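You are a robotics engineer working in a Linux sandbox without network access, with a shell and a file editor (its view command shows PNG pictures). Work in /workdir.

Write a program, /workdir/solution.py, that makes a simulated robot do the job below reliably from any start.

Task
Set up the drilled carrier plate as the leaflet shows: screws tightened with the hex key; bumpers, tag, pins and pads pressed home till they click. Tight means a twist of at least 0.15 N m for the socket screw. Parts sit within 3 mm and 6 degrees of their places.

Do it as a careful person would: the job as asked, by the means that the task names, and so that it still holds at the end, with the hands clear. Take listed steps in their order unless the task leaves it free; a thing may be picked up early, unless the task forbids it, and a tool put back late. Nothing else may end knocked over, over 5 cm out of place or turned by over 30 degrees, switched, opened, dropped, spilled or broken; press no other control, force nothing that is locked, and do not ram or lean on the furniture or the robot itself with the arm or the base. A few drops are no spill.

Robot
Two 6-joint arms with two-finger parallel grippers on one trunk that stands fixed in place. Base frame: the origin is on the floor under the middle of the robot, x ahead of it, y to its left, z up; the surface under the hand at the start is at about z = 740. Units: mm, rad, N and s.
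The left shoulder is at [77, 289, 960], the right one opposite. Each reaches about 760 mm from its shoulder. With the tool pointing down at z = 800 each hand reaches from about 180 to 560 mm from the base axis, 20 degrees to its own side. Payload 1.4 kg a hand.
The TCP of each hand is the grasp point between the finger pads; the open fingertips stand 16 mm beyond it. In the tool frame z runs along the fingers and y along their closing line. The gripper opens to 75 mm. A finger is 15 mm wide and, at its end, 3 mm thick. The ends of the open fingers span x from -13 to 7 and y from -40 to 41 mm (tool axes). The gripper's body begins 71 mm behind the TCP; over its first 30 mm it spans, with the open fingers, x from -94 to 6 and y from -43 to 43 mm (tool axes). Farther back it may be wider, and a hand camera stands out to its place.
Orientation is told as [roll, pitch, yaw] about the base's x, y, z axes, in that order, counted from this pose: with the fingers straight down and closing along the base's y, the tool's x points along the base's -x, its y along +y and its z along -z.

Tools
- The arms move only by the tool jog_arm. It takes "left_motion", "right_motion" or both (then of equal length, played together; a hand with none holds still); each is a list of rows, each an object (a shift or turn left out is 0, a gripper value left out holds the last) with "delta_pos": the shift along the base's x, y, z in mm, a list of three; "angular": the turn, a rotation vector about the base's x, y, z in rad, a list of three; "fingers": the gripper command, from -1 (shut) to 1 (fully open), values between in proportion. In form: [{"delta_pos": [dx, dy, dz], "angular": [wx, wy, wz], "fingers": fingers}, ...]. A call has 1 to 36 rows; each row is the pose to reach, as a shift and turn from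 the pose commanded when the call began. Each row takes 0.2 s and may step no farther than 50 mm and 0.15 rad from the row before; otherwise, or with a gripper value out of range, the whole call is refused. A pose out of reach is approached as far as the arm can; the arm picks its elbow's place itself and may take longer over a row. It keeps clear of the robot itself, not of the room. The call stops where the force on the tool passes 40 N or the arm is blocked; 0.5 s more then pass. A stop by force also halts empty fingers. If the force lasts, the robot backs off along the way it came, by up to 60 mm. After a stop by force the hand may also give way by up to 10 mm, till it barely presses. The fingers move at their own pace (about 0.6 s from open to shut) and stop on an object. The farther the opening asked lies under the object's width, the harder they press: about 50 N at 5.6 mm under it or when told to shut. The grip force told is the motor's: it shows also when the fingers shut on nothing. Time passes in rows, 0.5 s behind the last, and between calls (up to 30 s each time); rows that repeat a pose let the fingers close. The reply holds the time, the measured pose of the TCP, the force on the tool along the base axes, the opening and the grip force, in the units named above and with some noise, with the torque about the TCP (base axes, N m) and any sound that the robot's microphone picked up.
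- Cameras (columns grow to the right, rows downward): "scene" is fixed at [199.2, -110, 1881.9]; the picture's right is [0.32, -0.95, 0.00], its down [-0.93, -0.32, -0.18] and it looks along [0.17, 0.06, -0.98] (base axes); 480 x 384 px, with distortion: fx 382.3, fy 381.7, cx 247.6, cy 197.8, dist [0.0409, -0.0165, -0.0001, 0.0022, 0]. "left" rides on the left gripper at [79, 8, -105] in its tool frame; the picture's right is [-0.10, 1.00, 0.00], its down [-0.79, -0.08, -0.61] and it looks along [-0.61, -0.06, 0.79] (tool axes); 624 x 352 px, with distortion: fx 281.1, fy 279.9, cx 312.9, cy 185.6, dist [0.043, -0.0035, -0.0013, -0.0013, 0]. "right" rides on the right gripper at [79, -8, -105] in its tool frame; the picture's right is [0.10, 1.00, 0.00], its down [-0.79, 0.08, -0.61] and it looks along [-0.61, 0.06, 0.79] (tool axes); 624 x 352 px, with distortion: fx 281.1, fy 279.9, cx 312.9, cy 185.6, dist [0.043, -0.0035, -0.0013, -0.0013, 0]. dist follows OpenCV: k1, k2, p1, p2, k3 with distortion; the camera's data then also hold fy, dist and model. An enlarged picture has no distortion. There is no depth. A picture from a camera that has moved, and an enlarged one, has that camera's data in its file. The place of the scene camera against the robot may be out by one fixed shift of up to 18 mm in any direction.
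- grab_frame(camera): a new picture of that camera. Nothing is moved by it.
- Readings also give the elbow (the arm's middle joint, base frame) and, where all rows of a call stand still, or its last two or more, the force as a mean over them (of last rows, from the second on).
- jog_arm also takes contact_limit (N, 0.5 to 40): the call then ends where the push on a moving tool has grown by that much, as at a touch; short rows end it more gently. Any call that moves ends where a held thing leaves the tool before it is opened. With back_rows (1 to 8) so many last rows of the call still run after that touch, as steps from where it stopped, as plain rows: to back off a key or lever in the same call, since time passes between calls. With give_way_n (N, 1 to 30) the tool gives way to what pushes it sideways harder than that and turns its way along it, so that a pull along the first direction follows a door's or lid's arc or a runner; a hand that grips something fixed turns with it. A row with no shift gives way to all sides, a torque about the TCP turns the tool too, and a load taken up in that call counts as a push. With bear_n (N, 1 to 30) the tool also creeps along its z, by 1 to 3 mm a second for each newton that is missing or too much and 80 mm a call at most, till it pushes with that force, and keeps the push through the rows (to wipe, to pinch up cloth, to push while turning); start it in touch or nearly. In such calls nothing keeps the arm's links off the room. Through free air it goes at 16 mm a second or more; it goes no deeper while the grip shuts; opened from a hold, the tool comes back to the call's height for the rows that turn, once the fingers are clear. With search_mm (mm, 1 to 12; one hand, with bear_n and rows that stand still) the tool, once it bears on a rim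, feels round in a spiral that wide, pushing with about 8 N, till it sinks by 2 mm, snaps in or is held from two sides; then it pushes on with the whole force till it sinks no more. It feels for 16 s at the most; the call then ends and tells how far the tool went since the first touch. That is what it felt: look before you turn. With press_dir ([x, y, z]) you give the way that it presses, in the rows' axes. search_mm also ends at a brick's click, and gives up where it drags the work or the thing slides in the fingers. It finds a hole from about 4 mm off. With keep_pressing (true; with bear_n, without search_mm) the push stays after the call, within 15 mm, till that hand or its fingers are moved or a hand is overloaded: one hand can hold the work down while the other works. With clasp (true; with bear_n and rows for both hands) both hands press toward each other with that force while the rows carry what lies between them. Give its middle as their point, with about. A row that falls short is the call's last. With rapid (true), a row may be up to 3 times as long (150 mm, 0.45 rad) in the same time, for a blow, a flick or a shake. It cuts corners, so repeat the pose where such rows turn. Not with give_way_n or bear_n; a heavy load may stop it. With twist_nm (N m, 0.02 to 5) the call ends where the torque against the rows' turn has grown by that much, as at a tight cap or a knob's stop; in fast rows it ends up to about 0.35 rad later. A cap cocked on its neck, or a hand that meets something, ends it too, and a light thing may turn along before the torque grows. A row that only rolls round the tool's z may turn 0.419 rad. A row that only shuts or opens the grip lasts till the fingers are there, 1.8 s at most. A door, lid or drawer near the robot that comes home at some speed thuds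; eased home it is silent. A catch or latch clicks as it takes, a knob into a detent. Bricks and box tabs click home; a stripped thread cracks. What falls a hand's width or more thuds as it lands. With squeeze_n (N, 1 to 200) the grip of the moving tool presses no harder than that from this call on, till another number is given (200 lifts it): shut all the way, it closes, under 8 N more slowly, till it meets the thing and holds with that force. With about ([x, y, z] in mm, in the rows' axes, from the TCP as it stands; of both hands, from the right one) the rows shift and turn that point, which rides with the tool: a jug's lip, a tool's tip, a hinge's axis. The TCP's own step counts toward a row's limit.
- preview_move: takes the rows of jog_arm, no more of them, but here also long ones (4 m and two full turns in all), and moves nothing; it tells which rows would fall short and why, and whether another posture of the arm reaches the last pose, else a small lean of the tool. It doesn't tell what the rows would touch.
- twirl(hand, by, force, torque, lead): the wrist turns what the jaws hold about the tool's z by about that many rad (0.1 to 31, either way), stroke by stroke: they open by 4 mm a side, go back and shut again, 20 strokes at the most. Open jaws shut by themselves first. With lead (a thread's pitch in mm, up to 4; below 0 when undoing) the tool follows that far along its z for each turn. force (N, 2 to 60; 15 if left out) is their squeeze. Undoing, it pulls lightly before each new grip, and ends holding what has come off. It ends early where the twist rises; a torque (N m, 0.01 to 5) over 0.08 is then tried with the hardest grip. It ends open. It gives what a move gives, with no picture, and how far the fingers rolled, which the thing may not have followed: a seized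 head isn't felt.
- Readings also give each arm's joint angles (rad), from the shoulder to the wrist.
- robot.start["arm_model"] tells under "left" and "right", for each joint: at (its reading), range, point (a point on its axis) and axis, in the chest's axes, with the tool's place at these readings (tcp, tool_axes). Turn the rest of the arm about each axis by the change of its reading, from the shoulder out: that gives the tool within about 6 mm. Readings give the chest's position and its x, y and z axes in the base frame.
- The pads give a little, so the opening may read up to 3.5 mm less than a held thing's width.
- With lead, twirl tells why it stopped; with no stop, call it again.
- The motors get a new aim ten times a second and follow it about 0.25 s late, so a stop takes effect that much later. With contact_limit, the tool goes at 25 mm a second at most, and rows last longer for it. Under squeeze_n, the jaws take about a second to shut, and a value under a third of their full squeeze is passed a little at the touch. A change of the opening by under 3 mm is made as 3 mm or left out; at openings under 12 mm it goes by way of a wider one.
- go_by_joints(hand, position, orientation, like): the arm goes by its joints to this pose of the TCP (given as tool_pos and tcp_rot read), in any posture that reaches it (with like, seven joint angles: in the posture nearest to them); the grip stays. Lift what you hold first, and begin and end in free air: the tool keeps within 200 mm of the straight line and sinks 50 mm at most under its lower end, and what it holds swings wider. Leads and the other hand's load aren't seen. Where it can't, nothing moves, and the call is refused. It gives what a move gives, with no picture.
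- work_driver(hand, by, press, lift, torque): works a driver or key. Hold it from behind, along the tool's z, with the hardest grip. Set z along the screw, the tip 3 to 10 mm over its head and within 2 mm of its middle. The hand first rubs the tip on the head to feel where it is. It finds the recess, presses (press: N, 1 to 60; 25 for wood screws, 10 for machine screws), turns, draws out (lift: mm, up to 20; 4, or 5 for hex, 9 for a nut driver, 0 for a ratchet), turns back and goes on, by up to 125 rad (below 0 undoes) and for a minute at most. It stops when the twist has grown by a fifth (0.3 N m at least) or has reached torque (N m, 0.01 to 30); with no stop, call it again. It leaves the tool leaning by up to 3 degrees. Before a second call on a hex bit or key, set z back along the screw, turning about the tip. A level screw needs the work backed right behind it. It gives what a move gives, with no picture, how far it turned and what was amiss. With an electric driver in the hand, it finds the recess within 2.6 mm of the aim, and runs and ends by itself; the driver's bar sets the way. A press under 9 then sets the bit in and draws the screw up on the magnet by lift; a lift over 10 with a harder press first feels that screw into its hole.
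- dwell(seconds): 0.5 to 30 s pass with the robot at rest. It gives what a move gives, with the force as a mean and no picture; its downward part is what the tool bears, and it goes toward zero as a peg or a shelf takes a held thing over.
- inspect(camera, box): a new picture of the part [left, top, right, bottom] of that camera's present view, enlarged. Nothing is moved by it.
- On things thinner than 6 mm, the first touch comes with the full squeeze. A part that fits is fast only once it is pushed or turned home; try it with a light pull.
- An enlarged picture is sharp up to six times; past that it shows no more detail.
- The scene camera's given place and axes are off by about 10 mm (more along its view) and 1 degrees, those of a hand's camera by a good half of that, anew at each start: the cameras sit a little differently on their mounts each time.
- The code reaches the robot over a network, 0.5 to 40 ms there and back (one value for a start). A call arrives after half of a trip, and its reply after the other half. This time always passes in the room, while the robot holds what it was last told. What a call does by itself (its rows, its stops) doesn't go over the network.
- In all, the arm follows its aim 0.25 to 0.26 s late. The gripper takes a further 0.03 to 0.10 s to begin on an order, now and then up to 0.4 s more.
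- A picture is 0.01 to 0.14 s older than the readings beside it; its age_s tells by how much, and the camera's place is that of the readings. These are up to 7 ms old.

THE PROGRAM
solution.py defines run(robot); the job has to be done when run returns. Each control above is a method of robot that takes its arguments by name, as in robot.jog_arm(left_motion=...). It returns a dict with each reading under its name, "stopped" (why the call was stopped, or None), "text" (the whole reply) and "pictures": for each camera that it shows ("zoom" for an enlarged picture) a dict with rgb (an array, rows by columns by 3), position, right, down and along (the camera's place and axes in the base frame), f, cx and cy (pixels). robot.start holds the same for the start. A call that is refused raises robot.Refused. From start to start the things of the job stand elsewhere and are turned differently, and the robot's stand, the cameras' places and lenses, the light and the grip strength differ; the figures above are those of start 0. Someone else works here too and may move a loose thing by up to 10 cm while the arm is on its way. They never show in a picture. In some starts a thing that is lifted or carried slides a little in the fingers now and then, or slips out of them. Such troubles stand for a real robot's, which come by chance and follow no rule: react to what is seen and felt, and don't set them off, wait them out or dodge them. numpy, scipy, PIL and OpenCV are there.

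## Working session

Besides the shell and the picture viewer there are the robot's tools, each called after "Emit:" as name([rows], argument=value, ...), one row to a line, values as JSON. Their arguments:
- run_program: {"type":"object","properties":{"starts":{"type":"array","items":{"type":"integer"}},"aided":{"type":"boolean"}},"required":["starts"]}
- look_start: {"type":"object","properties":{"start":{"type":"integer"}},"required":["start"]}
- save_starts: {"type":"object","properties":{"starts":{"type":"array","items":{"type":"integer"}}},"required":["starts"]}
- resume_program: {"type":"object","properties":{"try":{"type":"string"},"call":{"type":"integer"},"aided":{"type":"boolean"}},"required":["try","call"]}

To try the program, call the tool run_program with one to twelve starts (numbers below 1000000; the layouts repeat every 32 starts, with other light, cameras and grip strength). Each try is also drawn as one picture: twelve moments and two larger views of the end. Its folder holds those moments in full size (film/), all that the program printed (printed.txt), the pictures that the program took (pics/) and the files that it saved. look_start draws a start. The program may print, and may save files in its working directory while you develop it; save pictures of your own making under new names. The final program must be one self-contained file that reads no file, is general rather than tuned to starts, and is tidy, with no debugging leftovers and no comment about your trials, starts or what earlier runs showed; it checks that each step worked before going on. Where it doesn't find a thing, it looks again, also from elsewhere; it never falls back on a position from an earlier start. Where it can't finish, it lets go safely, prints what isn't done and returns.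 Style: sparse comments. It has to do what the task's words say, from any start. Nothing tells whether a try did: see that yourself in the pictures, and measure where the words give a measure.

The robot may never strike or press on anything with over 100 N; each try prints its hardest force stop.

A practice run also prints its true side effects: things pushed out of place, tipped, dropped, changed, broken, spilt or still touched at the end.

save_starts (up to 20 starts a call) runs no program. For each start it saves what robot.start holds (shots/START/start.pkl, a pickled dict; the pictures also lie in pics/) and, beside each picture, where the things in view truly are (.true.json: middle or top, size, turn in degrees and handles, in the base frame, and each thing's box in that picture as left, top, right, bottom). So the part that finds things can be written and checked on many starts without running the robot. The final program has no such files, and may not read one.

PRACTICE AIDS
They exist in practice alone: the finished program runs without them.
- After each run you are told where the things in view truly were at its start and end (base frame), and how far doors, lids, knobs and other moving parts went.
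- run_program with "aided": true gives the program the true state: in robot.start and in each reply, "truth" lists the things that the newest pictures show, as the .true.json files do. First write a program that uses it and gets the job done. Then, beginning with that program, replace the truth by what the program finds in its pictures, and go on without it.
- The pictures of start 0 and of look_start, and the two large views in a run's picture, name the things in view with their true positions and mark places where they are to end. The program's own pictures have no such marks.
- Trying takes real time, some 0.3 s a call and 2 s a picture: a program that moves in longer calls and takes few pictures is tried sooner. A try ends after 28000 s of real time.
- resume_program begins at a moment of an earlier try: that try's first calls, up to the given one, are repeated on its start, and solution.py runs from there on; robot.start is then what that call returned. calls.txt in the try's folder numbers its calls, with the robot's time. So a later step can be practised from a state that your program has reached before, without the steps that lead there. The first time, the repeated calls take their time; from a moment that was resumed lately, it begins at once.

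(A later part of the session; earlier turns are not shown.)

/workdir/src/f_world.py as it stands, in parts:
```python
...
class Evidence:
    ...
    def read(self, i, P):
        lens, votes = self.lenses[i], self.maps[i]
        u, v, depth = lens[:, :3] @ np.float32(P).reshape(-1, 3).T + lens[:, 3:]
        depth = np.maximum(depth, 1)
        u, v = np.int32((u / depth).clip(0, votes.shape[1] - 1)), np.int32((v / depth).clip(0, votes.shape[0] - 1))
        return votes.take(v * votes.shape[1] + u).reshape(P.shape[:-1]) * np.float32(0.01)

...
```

View /workdir/v/a.png

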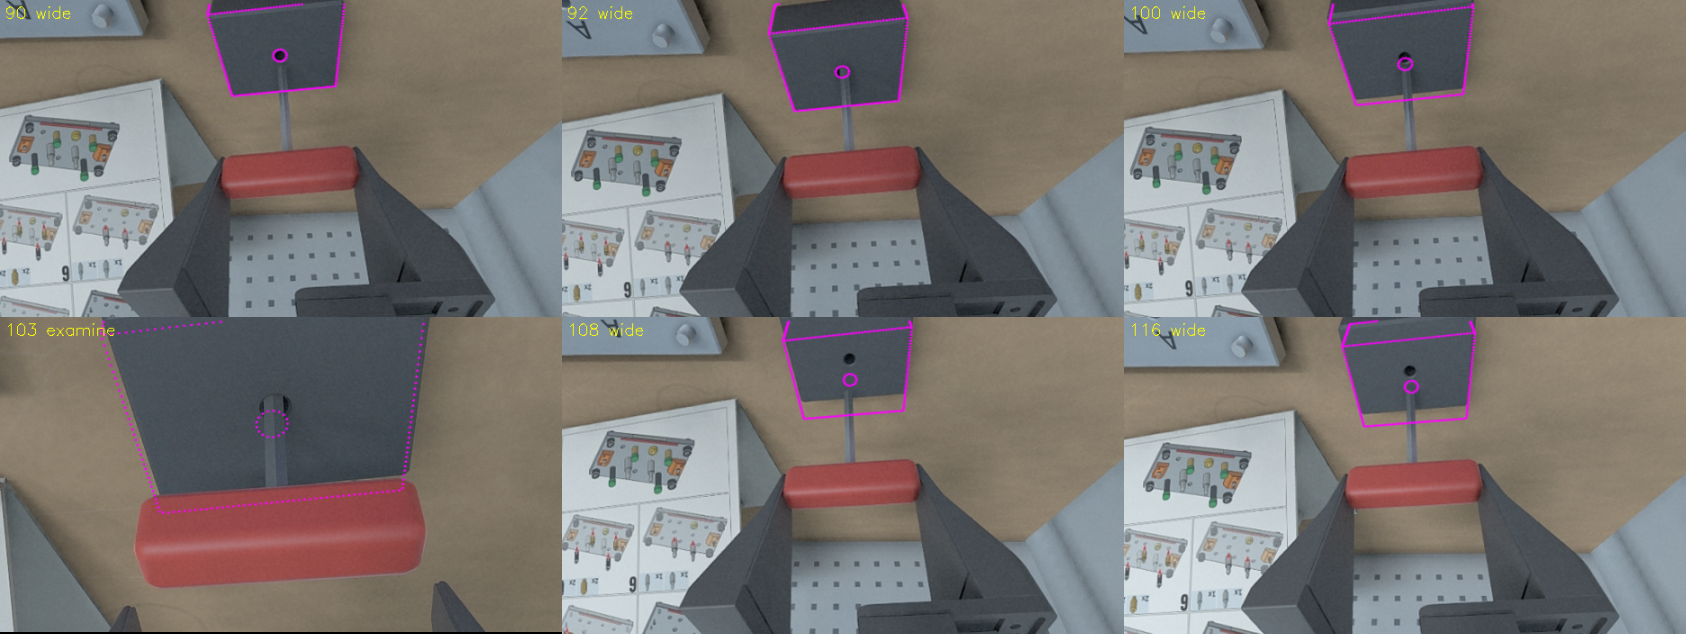

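```bash
cd /workdir; sed -n '/^def is_parked/,$p' src/h_moves.py; grep -n "local" src/e_plate.py src/g_plan.py src/f_world.py | cut -c1-160; sed -n '/CK screws/,$p' runs/027_start73/log.txt | grep "^plate\|^trouble\|^=====\|^offered\|^search" | cut -c1-120 | head -36
```

```text
def is_parked(arm):
    return abs(arm.goal - parked(arm)).max() < 0.1


def perch(arm, room, cloud, M, extra):
    """Poses that lead up from M until the hand is clear of everything, and then so many steps up and inward."""
    path = [M]
    while len(path) < 40:
        clear = room.lack(M[None], cloud, 3)[0] <= 0
        if clear and not extra:
            break
        extra -= clear
        inward = unit((arm.base - M[:3, 3]) * (1, 1, 0))
        for pull in range(8 * (clear or len(path) > 8), 60, 4):
            up = shift(10 * EZ + pull * inward) @ M
            if joint_slack(arm.rough(up)) > 0.08 and room.lack(up[None], cloud)[0] <= max(0, room.lack(M[None], cloud)[0]):
                break
        else:
            break
        M = up
        path.append(M)
    return path


def hand_distance(tools, cloud, other):
    """How near the cloud comes, in any of these tool poses, to the other hand and what it holds."""
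    P = np.vstack([apply(inv(other.pose()) @ M, cloud[0][::3]) for M in tools])
    least = other.hand().distance(P * other.mirror).min()
    return min(least, other.held.shape.distance(apply(inv(other.grip), P)).min()) if other.held else least


def free_path(arm, room, cloud, start, end, other=None):
    """Joint angles for a way between two poses that keeps clear of the room, and of the other hand if given."""
    def clear(a, b):
        poses = np.array([arm.pose(q) for q in np.linspace(a, b, int(abs(a - b).max() / 0.05) + 3)])
        lack = room.lack(poses, cloud, 3)
        return lack.max() <= max(-8, lack[0], lack[-1]) and (not other or hand_distance(poses, cloud, other) >= apart)

    apart = other and min(25, 0.7 * hand_distance([start, end], cloud, other))
    for extra in (0,) if other else (2, 5, 9, 14):
        up, down = ([arm.solve(M) for M in perch(arm, room, cloud, pose, extra)] for pose in (start, end))
        middle = arm.solve(arm.aimed(300, 1000, (up[-1][0] + down[-1][0]) / 2, 0.1, (up[-1][5] + down[-1][5]) / -2))
        if clear(up[-1], down[-1]):
            return up[1:] + down[::-1]
        if extra > 2 and clear(up[-1], middle) and clear(middle, down[-1]):
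            return up[1:] + [middle] + down[::-1]
    rng = np.random.default_rng(0)
    for spread in np.linspace(0.1, 0.6, 80):
        middle = np.where(rng.random(6) < 0.5, up[-1], down[-1]) + spread * rng.standard_normal(6) * (0.6, 0.5, 0.5, 1, 1, 1)
        if joint_slack(middle) > 0.1 and clear(up[-1], middle) and clear(middle, down[-1]):
            return up[1:] + [middle] + down[::-1]
    raise Trouble('there is no free way for the arm')


class Worker:
    """Both arms, and what they know of the bench."""

    def __init__(self, robot):
        self.link = Link(robot)
        self.arms = [Arm(self.link, name) for name in BASES]
        self.world, self.rng = None, np.random.default_rng(0)

    def other(self, arm):
        return self.arms[arm is self.arms[0]]

    def travel(self, arm, M, width=None, alone=True):
        other = self.other(arm)
        if alone:
            self.park(other)
        arm.local = np.eye(4) if gap(arm.pose(arm.goal), M)[0] > 120 else arm.local
        cloud = hand_cloud(arm, max(arm.width(), width or 0), True)
        path = free_path(arm, Room(self.world, arm.held, other.held), cloud, arm.pose(arm.goal), M, None if is_parked(other) else other)
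        arm.follow(path, width=width, step=35 if arm.held else 42, rest=2)

    def park(self, arm):
        if not is_parked(arm):
            self.travel(arm, arm.pose(parked(arm)), alone=False)

    def calibration_poses(self, arm, plate):
        options = []
        for _ in range(400):
            spot = apply(plate, (0, self.rng.uniform(-90, 90), 0))
            tilt, side, roll = self.rng.uniform((-0.3, -0.3, -1.2), (0.7, 0.3, 1.2))
            M = arm.viewing(spot, rz(heading(spot - arm.base)) @ ry(-tilt) @ rx(side) @ rz(roll) @ DOWN, self.rng.uniform(250, 330))
            if (joint_slack(arm.rough(M)) > 0.2 and 900 < M[2, 3] < 990 and 250 < M[0, 3] < plate[0, 3] + 30
                    and M[1, 3] * np.sign(arm.base[1]) > -130 and (M @ arm.eye)[0, 3] > 200):
                options.append(arm.rough(M))
        options = np.array(options).reshape(-1, 6)
        picks = [np.median(options, axis=0)]
        for _ in range(min(7, len(options))):
            picks.append(options[np.min([norm((options - q) * (1.5, 1, 1, 1, 1, 0.6), axis=1) for q in picks], axis=0).argmax()])
        return picks[1:]

    def sweep(self, arm):
        """Pictures from all over the arm's side, till the plate and the arm's own fingers are found; returns them and the plate's pose."""
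        views, sure = [], arm.find_fingers()
        for rings in SWEEPS:
            for radius, z, tilt, bearings in rings:
                for bearing in bearings:
                    arm.follow([arm.solve(arm.aimed(radius, z, bearing * np.sign(arm.base[1]), tilt))], rest=2, step=45)
                    sure = sure or arm.find_fingers()
                    views.append(arm.look())
            for view in views:
                arm.place(view)
            arm.wood, found = find_wood(views), find_plate(views)
            if found and sure:
                return views, level(found.pose, PLATE_TOP)
        arm.follow([parked(arm)])
        raise Trouble(f'the {arm.name} camera does not find the plate or its own fingers')

    def survey(self):
        """Look over the bench, calibrate on the plate, and find the things."""
        views = []
        for arm in self.arms:
            arm.follow([parked(arm)], rest=2, width=75)
        for arm in self.arms:
            own, plate = self.sweep(arm)
            poses = self.calibration_poses(arm, plate)
            while poses:
                arm.follow([poses.pop(int(np.argmin([abs(q - arm.goal).max() for q in poses])))], rest=2, step=45)
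                own.append(arm.look())
            arm.follow([parked(arm)], step=45)
            arm.match_readings(own)
            views += own
        self.world = World(learn_arms(self.arms, views), views)
        self.stock_take(views)

    def look_at(self, spot, earlier=(), enlarged=False):
        """Pictures of the spot from well above the things, from a side that the earlier views lack."""
        room, options = Room(self.world), []
        sides = [unit(view.pose[:3, 3] - spot) for view in earlier if norm(view.pose[:3, 3] - spot) < 330]
        for arm in self.arms:
            if arm.held is None:
                draws = self.rng.uniform((-0.6, -0.4, -1.6, 200, -0.4), (0.5, 0.4, 1.6, 380, 0.1), (300, 5))
                tools = np.array([arm.viewing(spot, rz(heading(spot - arm.base)) @ ry(-tilt) @ rx(side) @ rz(roll) @ DOWN, far, (0, up, 1))
                                  for tilt, side, roll, far, up in draws])
                good = (joint_slack(arm.rough(tools)) > 0.2) & (tools[:, 2, 3] > 880) & (tools[:, 1, 3] * np.sign(arm.base[1]) > -130)
                good[good] = room.lack(tools[good], hand_cloud(arm, 75), 3) < -15
                for M, far in zip(tools[good], draws[good, 3]):
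                    side = unit((M @ arm.eye)[:3, 3] - spot)
                    cost = far / 150 - 2 * side[2] - 1.5 * min([0.6] + [angle(side, old) for old in sides]) + 0.25 * abs(arm.rough(M) - arm.goal).max()
                    options.append((cost, arm, M))
        if not options:
            return []
        _, arm, M = min(options, key=lambda option: option[0])
        self.travel(arm, M, 75)
        return [arm.look()] + [arm.look(spot + box(-50, 50, -50, 50, -10, 30)) for _ in range(enlarged)]

    def look_round(self, views, count):
        """More pictures, of the stretches of the bench that the views show least."""
        world, grid = self.world, self.world.grid(25)[1:, 1:].reshape(-1, 3) + 15 * EZ
        grid = grid[(grid[:, 0] > 190) & (np.min([norm((grid - base)[:, :2], axis=1) for base in BASES.values()], axis=0) < 760)]
        for thing in world.all(LEAFLET):
            at = apply(inv(thing.pose), grid)
            grid = grid[(at[:, 0] < -100) | (abs(at[:, 1]) > 230)]
        seen = sum((world.coverage(view, grid) for view in views), np.zeros(len(grid)))
        near = np.exp(-(norm(grid[:, None] - grid, axis=2) / 90) ** 2)
        for _ in range(count):
            i = np.argmax(near @ np.exp(-seen))
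            new = self.look_at(grid[i], views)
            seen += 0.3 * near[i] + sum(world.coverage(view, grid) for view in new)
            views += new

    def stock_take(self, views):
        """Find every thing, looking again where one is missing or unsure."""
        world = self.world
        self.look_round(views, 5)
        for attempt in range(3):
            world.find_missing(views)
            unsure = [thing for thing in world.things if not thing.sure]
            if attempt == 2 or not unsure and not world.missing():
                break
            for thing in sorted(unsure, key=lambda thing: thing.middle()[1])[:8]:
                views += self.look_at(thing.middle(), views, True)
                world.things.remove(thing)
            self.look_round(views, 5 if len(world.missing()) > len(unsure) else 0)
        for arm in self.arms:
            self.park(arm)
        return views
src/g_plan.py:374:        self.local, self.thing = frame(rz(yaw), (x, y, z)), None
src/g_plan.py:377:        self.landmarks = Shape().add_shape(under.landmarks, np.eye(4)).add_shape(under.kind.shape, under.local) if under else PLATE
src/g_plan.py:388:        return self.root @ self.local
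src/g_plan.py:395:        local = inv(world.all(BLOCK)[0].pose) @ key.pose
src/g_plan.py:396:        super().__init__(world, 'the key block', KEY, 0, 0, BLOCK.height - KEY.stub, KEY.stub, heading(local[:3, 0]))
src/g_plan.py:416:            [Seat(world, post.name, PAD, *post.local[:2, 3], post.kind.height - 22.5, 8, under=post) for post in posts]]
===== tag tag [('right', False, 28, 42)] lean 0.0 2.53 t 1463.3
plate 0.66 607 [-1.84  0.92  0.3   0.19  0.13  0.23]
plate 0.65 565 [ 0.64 -0.81  0.09 -0.01  0.   -0.14]
plate 0.66 570 [ 0.15 -0.26 -0.06 -0.05  0.12 -0.12]
===== corner 4 bumper [('right', False, 28, 15)] lean 15.0 0.61 t 1500.2
plate 0.8 356 [ 0.02 -0.48  0.44  0.14  0.13  0.  ]
plate 0.78 302 [ 0.19  0.17 -0.24  0.09  0.07 -0.04]
plate 0.78 370 [ 0.1   0.05 -0.58  0.12 -0.03  0.06]
===== corner 2 bumper [('right', False, 28, 0)] lean 0.0 0.61 t 1536.8
plate 0.71 181 [-0.9   0.38  0.54  0.05  0.29  0.14]
plate 0.76 145 [ 0.34 -0.65  0.09 -0.02  0.07 -0.21]
plate 0.76 154 [-0.58  0.13  0.19 -0.09  0.08  0.01]
===== corner 3 bumper [('right', False, 28, 30)] lean 30.0 1.37 t 1566.6
plate 0.52 404 [-1.89 -1.3  -0.05 -0.49  0.18  0.02]
plate 0.5 341 [-0.07 -0.05 -0.21  0.03 -0.09 -0.  ]
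plate 0.5 329 [ 0.15  0.54 -0.09 -0.01 -0.03  0.03]
plate 0.49 377 [-0.05 -0.27  0.11 -0.11 -0.   -0.15]
plate 0.5 319 [ 0.    0.7  -0.19  0.23  0.1   0.12]
trouble the arm fell short
===== corner 3 bumper [] lean 31.07 0.83 t 1610.0
plate 0.11 308 [-0.58 -0.61  0.79  0.05 -0.47 -0.42]
plate 0.15 294 [ 1.9  -2.35  2.7  -1.17  0.13  0.51]
trouble corner 3 is not seen
===== corner 3 bumper [] lean 31.02 0.86 t 1635.4
trouble the arm fell short
search [286.94 136.47 750.  ] ['hex key'] [('pad', array([248.54,  69.24, 746.73]), np.float64(0.9549928601638424)), ('g
===== corner 3 bumper [] lean 31.02 0.86 t 1672.4
plate 0.57 377 [-3.01 -1.4  -0.16 -0.28  0.17 -0.25]
plate 0.55 280 [ 0.43 -0.36  0.05 -0.07 -0.02 -0.01]
plate 0.6 255 [ 0.18  0.83  0.03  0.09 -0.02  0.12]
trouble the arm fell short
search [307.16 164.36 778.  ] ['hex key'] [('pad', array([248.54,  69.24, 746.73]), np.float64(0.9549928601638424)), ('g
===== corner 3 bumper [] lean 31.08 0.86 t 1731.3
plate 0.14 322 [-0.2   0.35  3.08  0.28  0.08 -0.42]
plate 0.13 303 [-0.69  2.68  1.84 -0.61 -0.46 -0.87]
trouble corner 3 is not seen
```

```bash
cd /workdir; n=$(grep -n "trouble the arm fell short" runs/027_start73/log.txt | head -1 | cut -d: -f1); sed -n "$((n-16)),$((n+16))p" runs/027_start73/log.txt | grep -v "^\[v" | cut -c1-330; grep -c "out of reach" runs/027_start*/log.txt | tr '\n' ' '
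```

```text
977 jog_arm 1602.5 w3.2 c135 {'right_motion': 6} 
touch [ 1.87 -0.02 11.34]
978 jog_arm 1604.0 w5.3 c135 {'right_motion': 5} 
push 2 [1.55 1.24 9.26] [-0.14 -0.26] F [2.4 1.3 1.4] 24.8
979 jog_arm 1605.6 w6.1 c135 {'right_motion': 5} 
push 4 [1.19 1.47 9.07] [-0.26 -0.2 ] F [0.1 1.  2.1] 24.8
980 jog_arm 1607.1 w6.5 c135 {'right_motion': 5} 
push 7 [1.47 1.63 7.83] [-0.34 -0.26] F [2.2 3.6 3.5] 24.8
981 grab_frame None w0.8 c135 {'camera': 'right'} 
982 inspect None w1.1 c135 {'camera': 'right', 'box': [245, 116, 381, 193]} 
held bumper 0.8 70 [-0.01  0.   -0.    0.   -0.1  -0.  ]
plate 0.5 319 [ 0.    0.7  -0.19  0.23  0.1   0.12]
seen 1.63 0.84 8.09
983 jog_arm 1608.0 w3.8 c135 {'right_motion': 6} right hand out of reach, approached as far as the arm can: row 1 (row 1: the arm would meet the robot's body; short by 4.0 mm and 0.017 rad)
trouble the arm fell short
984 dwell 1609.2 w5.0 c135 {'seconds': 0.7} 
985 jog_arm 1610.0 w3.8 c135 {'right_motion': 29} right hand out of reach, approached as far as the arm can: row 1 (row 1: the arm would meet the robot's body; short by 14.0 mm and 0.017 rad)
===== corner 3 bumper [] lean 31.07 0.83 t 1610.0
986 jog_arm 1612.5 w11.9 c136 {'right_motion': 9} 
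987 grab_frame None w1.1 c136 {'camera': 'right'} 
988 inspect None w1.0 c136 {'camera': 'right', 'box': [246, 121, 386, 201]} 
held bumper 0.74 70 [-0.01  0.    0.04 -0.01 -0.04 -0.  ]
plate 0.11 308 [-0.58 -0.61  0.79  0.05 -0.47 -0.42]
989 grab_frame None w1.5 c136 {'camera': 'right'} 
990 inspect None w1.2 c136 {'camera': 'right', 'box': [246, 122, 386, 201]} 
held bumper 0.77 70 [-0.01 -0.    0.01  0.   -0.02 -0.01]
plate 0.15 294 [ 1.9  -2.35  2.7  -1.17  0.13  0.51]
runs/027_start65/log.txt:0 runs/027_start67/log.txt:0 runs/027_start68/log.txt:0 runs/027_start73/log.txt:9 runs/027_start74/log.txt:1 runs/027_start75/log.txt:0 runs/027_start78/log.txt:0 runs/027_start80/log.txt:0 runs/027_start85/log.txt:0 runs/027_start90/log.txt:0 runs/027_start92/log.txt:0 runs/027_start94/log.txt:0 
```

```bash
cd /workdir; grep -n "out of reach" runs/027_start73/log.txt | cut -c1-30,120-260 | sed -n 3,9p; n=$(grep -n "STOPTEXT" runs/027_start74/log.txt | head -1 | cut -d: -f1); sed -n "$((n-22)),$((n+34))p" runs/027_start74/log.txt | grep -v "^\[v\|^left_\|^chest\|inspect" | cut -c1-260; grep -c STOPTEXT runs/027_start*/log.txt | tr '\n' ' '
```

```text
1842:1000 jog_arm 1647.0 w12.2 25 (row 25: the arm would meet the robot's body; short by 9.0 mm and 0.0 rad)
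1896:1027 jog_arm 1690.8 w4.7  (row 2: the arm would meet the robot's body; short by 8.0 mm and 0.017 rad)
3067:right hand out of reach, ort by 10.0 mm and 0.087 rad)
3073:1802 jog_arm 3228.6 w3.3 16 (row 16: the arm would meet the robot's body; short by 10.0 mm and 0.087 rad) | stops so far: 1 | stopped in row 16 (right hand): the arm 
3131:1851 jog_arm 3334.4 w1.6 6 (row 6: the arm would meet the robot's body; short by 4.0 mm and 0.0 rad) | stops so far: 1
3193:1904 jog_arm 3471.9 w1.6 6 (row 6: the arm would meet the robot's body; short by 6.0 mm and 0.0 rad) | stops so far: 1
3255:1957 jog_arm 3595.2 w1.9 6 (row 6: the arm would meet the robot's body; short by 6.0 mm and 0.0 rad) | stops so far: 1
held pad 0.63 70 [-0.01 -0.02 -0.07 -0.   -0.24  0.  ]
plate 0.67 394 [-1.07  1.23 -0.01 -0.22  0.09  0.05]
hover [ 0.71 -0.62 11.09] [0. 0. 0.]
1029 jog_arm 1548.2 w2.1 c124 {'right_motion': 2} 
1030 jog_arm 1549.1 w1.7 c124 {'right_motion': 2} 
1031 jog_arm 1550.1 w1.7 c124 {'right_motion': 2} 
settled [-0.5  -0.2   9.17]
1032 jog_arm 1551.8 w5.3 c124 {'right_motion': 6} 
touch [ 0.72 -0.91  4.47]
1033 jog_arm 1553.3 w7.0 c124 {'right_motion': 5} 
push 2 [ 0.02 -1.29  1.63] [ 0.35 -0.18] F [0.1 0.1 2. ] 22.8
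1034 jog_arm 1555.2 w9.0 c124 {'right_motion': 7} 
push 8 [-1.79  0.6   0.72] [ 0.52 -0.71] F [-0.9 -1.9  8.7] 22.8
1035 jog_arm 1557.0 w7.1 c124 {'right_motion': 6} 
push 12 [-1.85 -0.09  0.66] [ 0.6  -0.33] F [ 1.   2.5 13.6] 22.8
1036 jog_arm 1558.3 w6.9 c124 {'right_motion': 6} right hand out of reach, approached as far as the arm can: row 4 (row 4: the arm would meet the robot's body; short by 4.0 mm and 0.017 rad) | heard: snap
pressed 16 heard: snap [-3.95 -3.14 -5.92]
1037 jog_arm 1559.5 w5.3 c124 {'right_motion': 3} 
push 0 [-4.32 -2.8  -5.6 ] [1.34 0.53] F [ 0.4 -0.1 13.9] 23.0
STOPTEXT t: 1560.4
right_tool_pos: [324.2, 186.6, 797.7]
right_tcp_rot: [0.052, -0.513, 0.199]
right_wrist_force: [0.5, 0.5, -0.1]
right_mean force: [-0.22, 0.81, 10.7]
right_torque: [0.07, -0.07, -0.02]
right_grip_width: 32.0
right_finger_force: 0.0
right_joint angles: [1.126, 1.044, 0.0, 1.007, 0.723, 1.941, 0.845]
right_elbow: [166.9, -75.8, 1093.1]
right joints allow a turn about the tool's z of: [1.222, -2.967]
stops so far: 1, the hardest at 40 N
stopped in row 1 (right hand): the force on the tool passed its limit at 40 N (the readings are from after the stop); the commanded pose is now the measured one
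1038 jog_arm 1560.4 w3.8 c124 {'right_motion': 1, 'squeeze_n': 200} stops so far: 1, the hardest at 40 N | stopped in row 1 (right hand): the force on the tool passed its limit at 40 N (the readings are from after the stop); the commanded pose is now the measu
trouble stopped in row 1 (right hand): the force on the tool passed its limit at 40 N (the readings are from after the stop); the commanded pose is now the measured one
1039 dwell 1561.6 w3.5 c124 {'seconds': 0.7} stops so far: 1, the hardest at 40 N
1040 jog_arm 1567.3 w6.8 c124 {'right_motion': 25} 
1041 jog_arm 1570.8 w3.9 c124 {'left_motion': 14} 
1042 grab_frame None w1.2 c124 {'camera': 'left'} 
1043 jog_arm 1574.0 w3.5 c125 {'left_motion': 12} 
1044 grab_frame None w1.0 c125 {'camera': 'left'} 
1045 jog_arm 1576.7 w2.6 c125 {'left_motion': 9} 
1046 grab_frame None w1.0 c125 {'camera': 'left'} 
doubtful []
runs/027_start65/log.txt:6 runs/027_start67/log.txt:2 runs/027_start68/log.txt:2 runs/027_start73/log.txt:1 runs/027_start74/log.txt:1 runs/027_start75/log.txt:4 runs/027_start78/log.txt:5 runs/027_start80/log.txt:1 runs/027_start85/log.txt:1 runs/027_start90/log.txt:2 runs/027_start92/log.txt:2 runs/027_start94/log.txt:0 
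```

```bash
cd /workdir; sed -n '1,/^def pickups/p' src/g_plan.py
```

```text
# ---------------------------------------------------------------- room for the hands

class Room:
    """Height maps of all that stands about, widened by growing margins."""
    CELL, CORNER, SIZE = 2.0, np.array([-100.0, -900]), (620, 900)
    WIDENING = (1, 2, 3, 5, 7, 10, 14)

    def __init__(self, world, *without):
        top = np.full(self.SIZE, 1000, np.float32)
        low, high = world.bench.kind.corners.min(0), world.bench.kind.corners.max(0)
        self.fill(top, box(low[0] - 400, high[0], low[1] - 300, high[1] + 55, 0, 150), world.bench.pose, 600)
        self.fill(top, box(low[0] - 400, high[0], low[1] - 45, high[1] + 55, -1, 0), world.bench.pose, 600)
        self.fill(top, box(-100, 170, -450, 450, 0, 870), np.eye(4))
        for base in BASES.values():
            self.fill(top, prism(circle(*base[:2], 70, 8), 0, 1050), np.eye(4))
        for shape, pose in [(PLATE, world.plate)] + [(thing.shape, thing.pose) for thing in world.things if thing not in without]:
            for hull in shape.hulls:
                self.fill(top, hull, pose)
        maps = []
        for step in range(1, self.WIDENING[-1] + 1):
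            top = cv2.dilate(top, cv2.getStructuringElement(cv2.MORPH_CROSS if step % 2 == 0 else cv2.MORPH_RECT, (3, 3)))
            maps += [top] * (step in self.WIDENING)
        self.maps = np.array(maps).ravel()

    def fill(self, top, hull, pose, carve=0):
        P = apply(pose, hull)
        first, last = (np.clip(np.int32((corner[:2] - self.CORNER) // self.CELL + extra), 0, self.SIZE)
                       for corner, extra in ((P.min(0), 0), (P.max(0), 1)))
        x, y = (self.CORNER[i] + self.CELL * (np.arange(first[i], last[i], dtype=np.float32) + 0.5) for i in (0, 1))
        above, below = np.float32(P[:, 2].max()), np.float32(0)
        for a, b, c, d in np.float32(planes(P)):
            z = -d - a * x[:, None] - b * y
            z = z / c if abs(c) > 0.02 else 1e4 * (z - c * np.float32(P[:, 2].mean()) + 0.3)
            above, below = (np.minimum(above, z), below) if c >= -0.02 else (above, np.maximum(below, z))
        patch = top[first[0]:last[0], first[1]:last[1]]
        patch[...] = np.where(above > np.maximum(below, P[:, 2].min()), above if carve else np.maximum(above, patch), patch)

    def lack(self, tools, cloud, ease=0):
        """How far each tool pose would have to rise for the cloud to be clear; ease asks for more room."""
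        points, grade = cloud
        level = np.minimum(np.array([0, 1, 3])[grade] + (0, 1, 2, 4)[ease], len(self.WIDENING) - 1)
        air = np.array([(1.2, 2.5, 6), (1.2, 3.5, 10), (1.2, 5, 15), (18, 20, 24)], np.float32)[ease, grade]
        P = np.float32(tools[:, :3, :3]) @ points.T + np.float32(tools[:, :3, 3:])
        i, j = (np.int32((P[:, k] - self.CORNER[k]) / self.CELL).clip(0, self.SIZE[k] - 1) for k in (0, 1))
        return (self.maps.take((level * self.SIZE[0] + i) * self.SIZE[1] + j) + air - P[:, 2]).max(1, initial=-99)


def make_hand_points():
    hand = make_hand(0)
    fine, coarse = hand.surface(7), hand.surface(20)
    return np.float32(np.vstack([fine[(fine[:, 2] > -25) | (fine[:, 0] > 20)], coarse[(coarse[:, 2] <= -25) & (coarse[:, 0] <= 20)]]))


HAND_POINTS = make_hand_points()


def hand_cloud(arm, width, loaded=False, stroke=0):
    """Points on the hand and on what it holds, each with a grade of how much room it needs."""
    points = HAND_POINTS[(HAND_POINTS[:, 1] != 0) | (HAND_POINTS[:, 2] < -72)]
    inner = HAND_POINTS[(HAND_POINTS[:, 1] == 0) & (HAND_POINTS[:, 2] >= -72)]
    moving = np.sign(points[:, 1]) * ((points[:, 2] > -61) | (abs(points[:, 1]) == 31))
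    points = np.vstack([points + np.outer(moving, EY) * width / 2,
                        *(inner + side * EY * w / 2 for side in (1, -1) for w in {width, width - stroke})])
    grade = np.int32(points[:, 2] < -5) + ((points[:, 2] < -45) & (points[:, 0] < 60))
    points = points * arm.mirror
    if loaded and arm.held:
        points = np.vstack([points, apply(arm.grip, arm.held.kind.cloud)])
    return np.float32(points), np.r_[grade, np.zeros(len(points) - len(grade), int)]


def reach_cost(arm, tools):
    """Infinite where a pose, or the way up from it, is out of reach; else the more, the nearer the joints' limits."""
    slack = joint_slack(arm.rough(tools))
    return np.where((slack > 0.13) & (joint_slack(arm.rough(shift(0, 0, 30) @ tools)) > 0.05), 4 * np.maximum(0.42 - slack, 0), np.inf)


def pose_costs(arm, room, tools, widths, spare):
    """The cost of each tool pose (grasp by turn) with the fingers open by so much more than the grasp's width."""
    costs = reach_cost(arm, tools)
    for width in np.unique(widths):
        cloud = hand_cloud(arm, min(width + spare, 75), stroke=spare)
        left = np.isfinite(costs) & (widths == width)[:, None]
        for ease, penalty in enumerate((np.inf, 1.2, 0.4)):
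            tight = room.lack(tools[left], cloud, ease) > 0
            costs[left] += np.where(tight, penalty, 0)
            left[left] = ~tight
    return costs


# ---------------------------------------------------------------- grasps and routes

FINGER_FACE = planes(np.array([(6, 16), (-6.5, 16), (7, -71), (-92, -71), (-88, -48), (-32, -14)]))
# For each kind, where it can be held: the width there, the zone along its axis, and heights within the zone.
ZONES = {SCREW: ((13, 25, 33, (28.5, 30.5, 33)), (7.8, 0, 25, (4, 9, 15))),
         TAG: ((28, 10, 22, (13, 16, 20.5, 22.8)), (8, 0, 10, (0, 2))),
         BUMPER: ((28, 0, 18, (5, 7.5, 10, 13, 15.5)),),
         PAD: ((24, 0, 14, (4, 7.3, 9, 10.6, 12.5)),),
         THIN_PIN: ((20, 14.5, 54, (22, 34, 46)), (12, 55, 80, (66,))),
         THICK_PIN: ((24, 14.5, 54, (22, 34, 46)), (16, 55, 80, (66,))),
         SHORT_POST: ((20, 14.5, 44, (20, 29, 39)), (11.8, 1, 14.5, (5,))),
         TALL_POST: ((20, 14.5, 64, (23, 40, 56)),),
         GUIDE: ((50, 0, 18, (5, 7.5, 10, 12.5, 15)), (42, 0, 18, (7.3, 8.8, 10.2))),
         KEY: ((72, KEY_LENGTH - 22, KEY_LENGTH, (KEY_LENGTH - 11,)), (16, KEY_LENGTH - 22, KEY_LENGTH, (KEY_LENGTH - 11,)))}


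def off_finger(P):
    return (P[:, ::2] @ FINGER_FACE[:, :2].T + FINGER_FACE[:, 2]).max(1)


class Leg:
    """A stretch of a thing's route, in one hand. The grasp is the tool's pose in the thing's frame."""

    def __init__(self, arm, grasp, width, cost, take=None, before=None, leave=None, aloft=False):
        self.arm, self.grasp, self.width, self.cost = arm, grasp, width, cost
        self.take, self.before, self.leave, self.aloft, self.rough = take, before, leave, aloft, False

    def chain(self):
        return (self.before.chain() if self.before else []) + [self]


@functools.lru_cache
def grasps(kind):
    found, points = [], kind.shape.surface(2.5)
    for zone, (width, z0, z1, heights) in enumerate(ZONES[kind]):
        across = zone and not kind.round
        ahead = 8 * EX * (kind is GUIDE and not across)
        axis = np.outer(np.arange(z0 + 0.25, z1, 0.5), EZ) + ahead
        for height, lean, depth in itertools.product(heights, np.radians([*range(-180, 180, 15), 38, 50, 55]), (10, 13, 15.5) if kind is SCREW else (10,)):
            R = rz(across * np.pi / 2) @ ry(-lean) @ DOWN
            grasp = frame(R, height * EZ + ahead - depth * R[:, 2])
            touch = 0.5 * np.sum(off_finger(apply(inv(grasp), axis)) < -0.3)
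            body = apply(inv(grasp), points)
            if touch < 5 or body[:, 2].min() < -55 or (off_finger(body[abs(body[:, 1]) > width / 2 + 0.3]) < 1.8).any():
                continue
            if kind is GUIDE and across and height - 6 * np.cos(lean) - 6 * abs(np.sin(lean)) > 2.4:
                continue
            end_on = kind.round and kind.height > 50 and abs(unit(apply(grasp, (79, 0, -105)))[2]) > 0.975
            found.append(Leg(None, grasp, width, 2 * end_on + 0.12 * max(0, 14 - touch) * kind.round + 0.015 * abs(height - kind.shape.middle[2]) +
                             0.1 * (depth - 10) + (1.5 if across and kind is GUIDE else 0.3 * zone)))
    return found


def spins(count):
    return np.array([frame(rz(a)) for a in np.arange(count) * 2 * np.pi / count])


def stack(legs):
    return np.array([leg.grasp for leg in legs]), np.array([leg.width for leg in legs]), np.array([leg.cost for leg in legs])


def stances(arm, room, kind, pose, legs, spare, exact=False):
    """For each leg, the cheapest tool pose at a thing in this pose, and its cost; exact keeps the grasp unturned."""
    grasp, widths, _ = stack(legs)
    if kind.round and abs(pose[2, 2]) < 0.97:
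        grasp = np.array([frame(rz(heading(pose[2]) + np.pi / 2 - heading(M[:3, 1]))) @ M for M in grasp])
    tools = pose @ spins(24) @ grasp[:, None] if kind.round else pose @ grasp[:, None]
    if not kind.round and not exact:
        turned = np.diag([-1, -1, 1, 1]) @ grasp
        turned[:, 0, 3] += 16 * (kind is GUIDE) * (widths == 50)
        tools = np.concatenate([tools, pose @ turned[:, None]], 1)
    costs = pose_costs(arm, room, tools, widths, spare)
    costs += 1.6 * (1 + tools[..., 2, 2]) + 4 * np.maximum(-tools[..., 2, 0] - 0.55, 0) + 0.25 * (1 + tools[..., 0, 0])
    if abs(pose[2, 2]) < 0.9:
        costs += 6 * abs(tools[..., 2, 1])
    best = costs.argmin(1)
    return tools[np.arange(len(legs)), best], costs.min(1)


def pickups(arms, room, kind, pose, before=None, leave=None, cost=0):
```

```bash
cd /workdir
grep -h "^stopped in" runs/027_start*/log.txt | sed 's/row [0-9]*//; s/(left hand)\|(right hand)//; s/[0-9.]\+ mm/X/g' | cut -c1-110 | sort | uniq -c; for r in 65 90 78 80 92 75; do echo "== $r"; grep -n "^trouble\|^=====" runs/027_start$r/log.txt | grep -B1 trouble | grep -v "^--" | sed 's/=====//; s/lean.*//' | cut -c1-110 | head -30; done
```

```text
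      1 stopped in  : the arm was blocked (arm near the robot's body); the commanded pose is now the measured one
      2 stopped in  : the arm was blocked (hand on something outside); the commanded pose is now the measured one
     22 stopped in  : the arm was blocked; the commanded pose is now the measured one
      1 stopped in  : the force on the tool passed its limit at 40 N (the readings are from after the stop); the comma
      1 stopped in  : the held thing left the tool; the commanded pose is now the measured one
== 65
964: the key block hex key [] 
1209:trouble the hex key does not go in at the key block
1220: the key block hex key [('left', False, 72, 38)] 
1225:trouble the hex key is not where it was
1392: rough hex key [('left', False, 54, 2)] 
1428:trouble stopped in row 5 (left hand): the held thing left the tool; the commanded pose is now the measure
1485: rough hex key [('left', False, 6, 14)] 
1490:trouble the hex key is not where it was
1546: rough hex key [('left', False, 7, 21)] 
1625:trouble no hex key can be brought to its place
1628: tag tag [('left', False, 28, 0)] 
1889:trouble the tag does not go in at tag
1899: tag tag [('right', False, 28, 0)] 
2184:trouble the tag does not go in at tag
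3062: D gold post [('left', False, 20, 38)] 
3162:trouble no gold post can be brought to its place
3205:trouble no gold post can be brought to its place
3251:trouble no gold post can be brought to its place
3298:trouble no gold post can be brought to its place
3342:trouble no gold post can be brought to its place
3402: C black post [('left', False, 20, 45)] 
3636:trouble the black post is not where it was
== 90
341: left screw [('left', False, 13, 38)] 
1104:trouble the key does not get the left screw tight
1121:trouble the left screw is not seen
1146:trouble the left screw is not seen
1542:trouble the key does not get the left screw tight
1930:trouble the key does not get the left screw tight
1940: the key block hex key [('left', False, 72, 30)] 
1945:trouble the hex key is not where it was
1958:trouble no hex key can be brought to its place
1961:trouble no hex key can be brought to its place
1963:trouble no hex key can be brought to its place
1965:trouble no hex key can be brought to its place
2617: thick thick pin [('left', False, 24, 30), ('right', True, 16, 27)] 
2932:trouble the thick pin does not go in at thick
2943: thick thick pin [('left', False, 24, 15)] 
2949:trouble the thick pin is not where it was
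2960: rough thick pin [('right', False, 24, 2)] 
2965:trouble the thick pin is not where it was
3009:trouble no thick pin can be brought to its place
3011:trouble no thick pin can be brought to its place
== 78
96: right end guide [('right', False, 50, 0)] 
101:trouble the end guide is not where it was
309: rough screw [('left', False, 33, 32)] 
314:trouble the screw is not where it was
1628: thick thick pin [('left', False, 24, 0), ('right', True, 24, 51)] 
1955:trouble the thick pin does not go in at thick
== 80
353: left screw [('left', False, 7.8, 7), ('right', True, 13, 89)] 
407:trouble the screw has turned in the fingers
410: left screw [('left', True, 7.8, 44), ('right', True, 13, 58)] 
868:trouble the hex key is not where it was
1450:trouble the key does not get the right screw tight
1720: corner 2 bumper [('right', False, 28, 30)] 
1726:trouble the bumper is not where it was
2261: A black post [('left', False, 20, 29)] 
2266:trouble the black post is not where it was
2301: A black post [('left', False, 20, 21)] 
2614:trouble the black post does not go in at A
== 92
291: left screw [('left', False, 13, 36)] 
316:trouble the screw is not where it was
352: left screw [] 
613:trouble the screw does not go in at left
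1299: tag tag [('left', False, 28, 0)] 
1308:trouble the tag is not where it was
1320: tag tag [('left', False, 28, 0)] 
1330:trouble the tag is not where it was
== 75
1386: rough bumper [('left', False, 26, 44)] 
1395:trouble a straight move leaves the reach of the arm
1398:trouble no bumper can be brought to its place
1400:trouble no bumper can be brought to its place
1402:trouble no bumper can be brought to its place
1404:trouble no bumper can be brought to its place
2103: A pad [('right', False, 24, 50), ('left', False, 24, 30)] 
2136:trouble the pad is not where it was
```

```bash
cd /workdir/dev; cat > att.py <<'E'
import sys,re,glob
"att.py RUN_start FROM TO : one line per insertion attempt"
L=open(glob.glob(f'/workdir/runs/{sys.argv[1]}*/log.txt')[0]).read().split('\n')[int(sys.argv[2])-1:int(sys.argv[3])]
nums=lambda l:[float(x) for x in re.findall(r'-?\d+\.?\d*',l)]
f=lambda x:','.join(f'{v:.1f}' for v in x);o='';v=''
for l in L:
    x=nums(l)
    if l.startswith('[v'): v=l[2:].split()[0]
    if l.startswith(('=====','trouble','closed','pressed','seated','offered','examine','again','held up','search')): o+='\n'+l[:125]+f' v{v}'
    if l.startswith('held ') and len(x)>6: h=f'h{x[0]:.2f}/{x[1]:.0f} d{f(x[2:5])} r{x[6]:.1f}';big=max(map(abs,x[2:]))>1.2;o+=f' <{h}>'*big
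    if l.startswith('plate '): p=f'p{x[0]:.2f}/{x[1]:.0f}'
    if l.startswith('hover'): o+=f'\n  v{v} {h.split()[0]} {p} n{f(x[3:5])}'
    if l.startswith('touch'): o+=f' t{f(x)}'
    if l.startswith('push') and x[0]>0: o+=f' {x[0]:.0f}:{f(x[1:4])}'
print(o)
E
python att.py 027_start65 1628 1760; python att.py 027_start65 1899 2000;python att.py 027_start90 2617 2790; python att.py 027_start78 1628 1790; python att.py 027_start80 2261 2440; python att.py 027_start92 291 470
```

```text
===== tag tag [('left', False, 28, 0)] lean 0.0 1.19 t 1873.3 v
examine tag 0.87 0.79 173 [-0.58  0.02  2.37] v133
examine tag 0.85 0.8 173 [-0.13 -0.22  0.19] v134
closed 26.4 28 56.5 [ 0.64 -0.2  -0.42 -0.04  0.28  0.29] v134
  v139 h0.87/146 p0.77/384 n0.0,0.0 t-0.9,0.1,8.8 2:-0.8,0.3,8.2 4:-0.2,0.4,7.9 7:-0.2,0.8,8.0 11:-0.6,-0.3,8.4 16:-1.2,0.5,8.1
  v143 h0.87/146 p0.76/405 n1.0,1.8 t1.3,2.4,9.9 2:1.4,2.1,10.1 4:1.5,2.2,10.0 7:1.5,2.3,10.3
  v147 h0.86/146 p0.78/393 n-1.0,-1.8 t-1.1,-0.9,9.6 2:-0.4,-0.1,8.5 4:-0.6,0.0,8.5 7:-0.2,0.1,8.5
  v151 h0.86/146 p0.77/398 n-1.0,-1.8 t-2.5,-1.8,10.0 2:-2.1,-1.7,10.4 4:-1.9,-1.0,10.3

===== tag tag [('right', False, 28, 0)] lean 0.0 1.1 t 2004.5 v
examine tag 0.95 0.81 173 [2.24 2.04 0.55] v171
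examine tag 0.94 0.81 172 [-0.67  0.58 -0.07] v172
closed 26.4 28 56.8 [-0.7   0.69  0.09 -0.25 -0.12  0.13] v172
  v177 h0.84/144 p0.77/380 n0.0,0.0 t-0.3,-0.2,10.1 2:-0.4,-0.6,8.9 4:0.1,-0.7,9.2 7:0.2,-0.8,9.4
  v181 h0.84/144 p0.76/389 n1.0,-1.7 t0.1,-2.8,10.5 2:0.5,-3.0,10.4 4:0.6,-3.0,10.7 7:0.6,-3.0,10.9
  v185 h0.83/144 p0.76/374 n-1.0,1.7

===== thick thick pin [('left', False, 24, 30), ('right', True, 16, 27)] lean 15.0 5.53 t 2028.5 v
examine thick pin 0.52 0.63 224 [-2.49 -0.1  -0.53] v245
examine thick pin 0.52 0.61 220 [ 0.13 -0.51 -0.54] v246
closed 23.1 24 57.5 [-0.5  -1.1   0.99  0.03 -0.26  0.03] v246
offered 0.51 184 [-1.35  0.8  -0.65] apart 11.75 v249
offered 0.54 175 [-0.11  0.63 -0.62] apart 1.04 v250
closed 14.8 16 58.1 [-0.05  0.94 -1.22 -0.07 -0.18 -0.1 ] v251
  v256 h0.51/217 p0.79/372 n0.0,0.0 t-9.5,-1.8,14.9 2:-9.0,-2.6,14.9 4:-9.0,-2.1,15.3 7:-9.1,-2.0,15.1
  v260 h0.49/215 p0.80/367 n0.0,0.0 t-9.0,-1.6,15.6 2:-8.4,-2.5,15.6 4:-8.1,-2.2,16.1 7:-8.5,-2.1,15.4
  v264 h0.49/217 p0.79/363 n-0.5,1.9 t-8.8,-0.8,15.8 2:-8.5,-1.1,15.3 4:-8.7,-0.7,15.2 7:-9.0,-0.5,15.5
  v268 h0.48/217 p0.80/371 n-0.5,1.9 t-8.2,-1.4,15.7 2:-7.9,-2.2,15.0 4:-7.9,-2.0,15.5

===== thick thick pin [('left', False, 24, 0), ('right', True, 24, 51)] lean 15.0 5.26 t 1317.9 v
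examine thick pin 0.42 0.55 212 [-0.06  0.75  0.82] v164
examine thick pin 0.46 0.63 203 [ 0.83  0.19 -0.1 ] v165
held up 13.64 v165
examine thick pin 0.47 0.6 210 [-0.21  0.01 -0.16] v166
closed 23.4 24 53.1 [-0.07  1.31 -1.41  0.03 -0.23  0.23] v166 <h0.48/204 d-1.4,0.1,0.1 r-0.7>
offered 0.46 188 [-1.95  0.94  0.49] apart 3.31 v169
offered 0.44 192 [-0.09 -0.28 -0.42] apart 2.42 v170
closed 23.1 24 53.4 [ 0.48  2.02 -2.22  0.45 -0.44  0.8 ] v171
  v176 h0.55/268 p0.83/334 n0.0,0.0 t-7.3,-0.3,15.0 2:-6.7,-1.2,14.4 4:-6.7,-1.0,14.3 7:-7.0,-0.6,14.4
  v180 h0.54/268 p0.84/329 n0.0,0.0 t-6.8,-0.5,14.7 2:-6.3,-1.3,13.8 4:-6.2,-1.2,13.9 7:-6.3,-0.9,13.9
  v184 h0.53/268 p0.84/329 n-0.5,1.9 t-6.7,-0.1,15.0 2:-6.3,-0.8,14.4 4:-6.3,-0.6,14.3 7:-6.3,-0.3,14.2

===== A black post [('left', False, 20, 29)] lean 15.0 2.5 t 1864.4 v
examine black post 0.08 0.85 112 [ 5.19 -4.79 -1.75] v230
trouble the black post is not where it was v230
search [449.07 263.74 750.  ] [] [('black post', array([460.47, 269.56, 750.  ]), np.float64(0.818197555018657))] v230
===== A black post [('left', False, 20, 21)] lean 30.0 4.86 t 1947.5 v230
examine black post 0.53 0.42 158 [ 0.99 -0.5  -1.24] v231
examine black post 0.5 0.71 97 [ 0.29  0.29 -0.06] v232
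closed 18.9 20 56.7 [ 0.41  0.06 -0.04  0.03  0.21  0.05] v232 <h0.70/157 d-1.5,-0.2,-0.2 r-4.9>
  v237 h0.41/200 p0.91/206 n0.0,0.0 t-0.4,0.5,12.3 2:-0.3,0.7,12.5 4:-0.3,0.8,12.3 7:-0.2,1.6,11.5 11:0.1,1.2,11.7 16:-0.0,0.7,12.2
  v241 h0.41/200 p0.92/213 n0.0,2.0 t0.0,2.7,12.0 2:-0.1,2.0,12.1 4:0.0,2.3,11.9 7:-0.1,2.7,11.4 11:-0.2,0.3,11.7 16:-0.4,0.2,12.0
  v245 h0.41/200 p0.91/211 n0.0,2.0 t1.3,3.1,13.4 2:0.5,2.9,11.9 4:0.6,2.9,11.4 7:0.6,3.6,10.8 <h0.65/314 d0.4,-0.2,0.3 r1.3> 11:1.1,2.3,11.5 16:1.2,2.1,11.7

===== left screw [('left', False, 13, 36)] lean 45.0 6.51 t 320.4 v
examine screw 0.46 0.86 105 [ 1.55 -1.14 -0.49] v28
examine screw 0.42 0.86 105 [-0.24 -0.74  0.  ] v29
held up 8.14 v29
examine screw 0.36 0.89 105 [0.14 0.11 0.16] v30
held up 7.18 v30
examine screw 0.37 0.89 105 [0.42 0.11 0.17] v31
held up 6.44 v31
trouble the screw is not where it was v31
search [323.6  104.22 750.  ] [] [('tag', array([280.9 ,  22.93, 750.  ]), np.float64(0.8339333404723912)), ('black post', ar v31
===== left screw [('left', False, 13, 33)] lean 50.0 7.04 t 385.7 v31
examine screw 0.4 0.9 108 [ 2.69 -0.22  0.03] v32
examine screw 0.38 0.91 108 [-0.78 -1.15 -0.08] v33
closed 12.0 13 56.9 [-2.09  0.25  1.97 -0.07 -0.44 -0.35] v33 <h0.55/86 d-0.8,-0.1,0.8 r1.4>
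===== left screw [] lean 51.02 4.07 t 413.6 v34 <h0.59/56 d-2.2,-0.1,3.7 r-4.0> <h0.59/86 d-2.2,0.2,2.2 r4.9>
  v38 h0.59/86 p0.61/1003 n0.0,0.0 t0.9,-2.3,17.8 2:0.7,-2.6,17.6 4:0.8,-3.2,17.4 7:0.4,-4.1,17.5 <h0.61/62 d-0.4,-0.2,1.4 r-2.3>
  v42 h0.61/62 p0.57/1008 n0.0,0.0 t1.4,0.1,16.9 2:0.9,-1.2,17.0 4:0.9,-1.9,17.0 7:0.8,-2.2,16.8 11:-0.8,-1.3,15.7 16:-2.5,-1.8,14.8
  v46 h0.59/69 p0.61/1041 n2.0,-0.0 t3.2,-0.6,17.1 2:2.2,-2.3,16.9 4:1.9,-2.2,16.9 7:1.8,-2.8,17.1
  v50 h0.53/66 p0.59/1034 n-2.0,0.0
```

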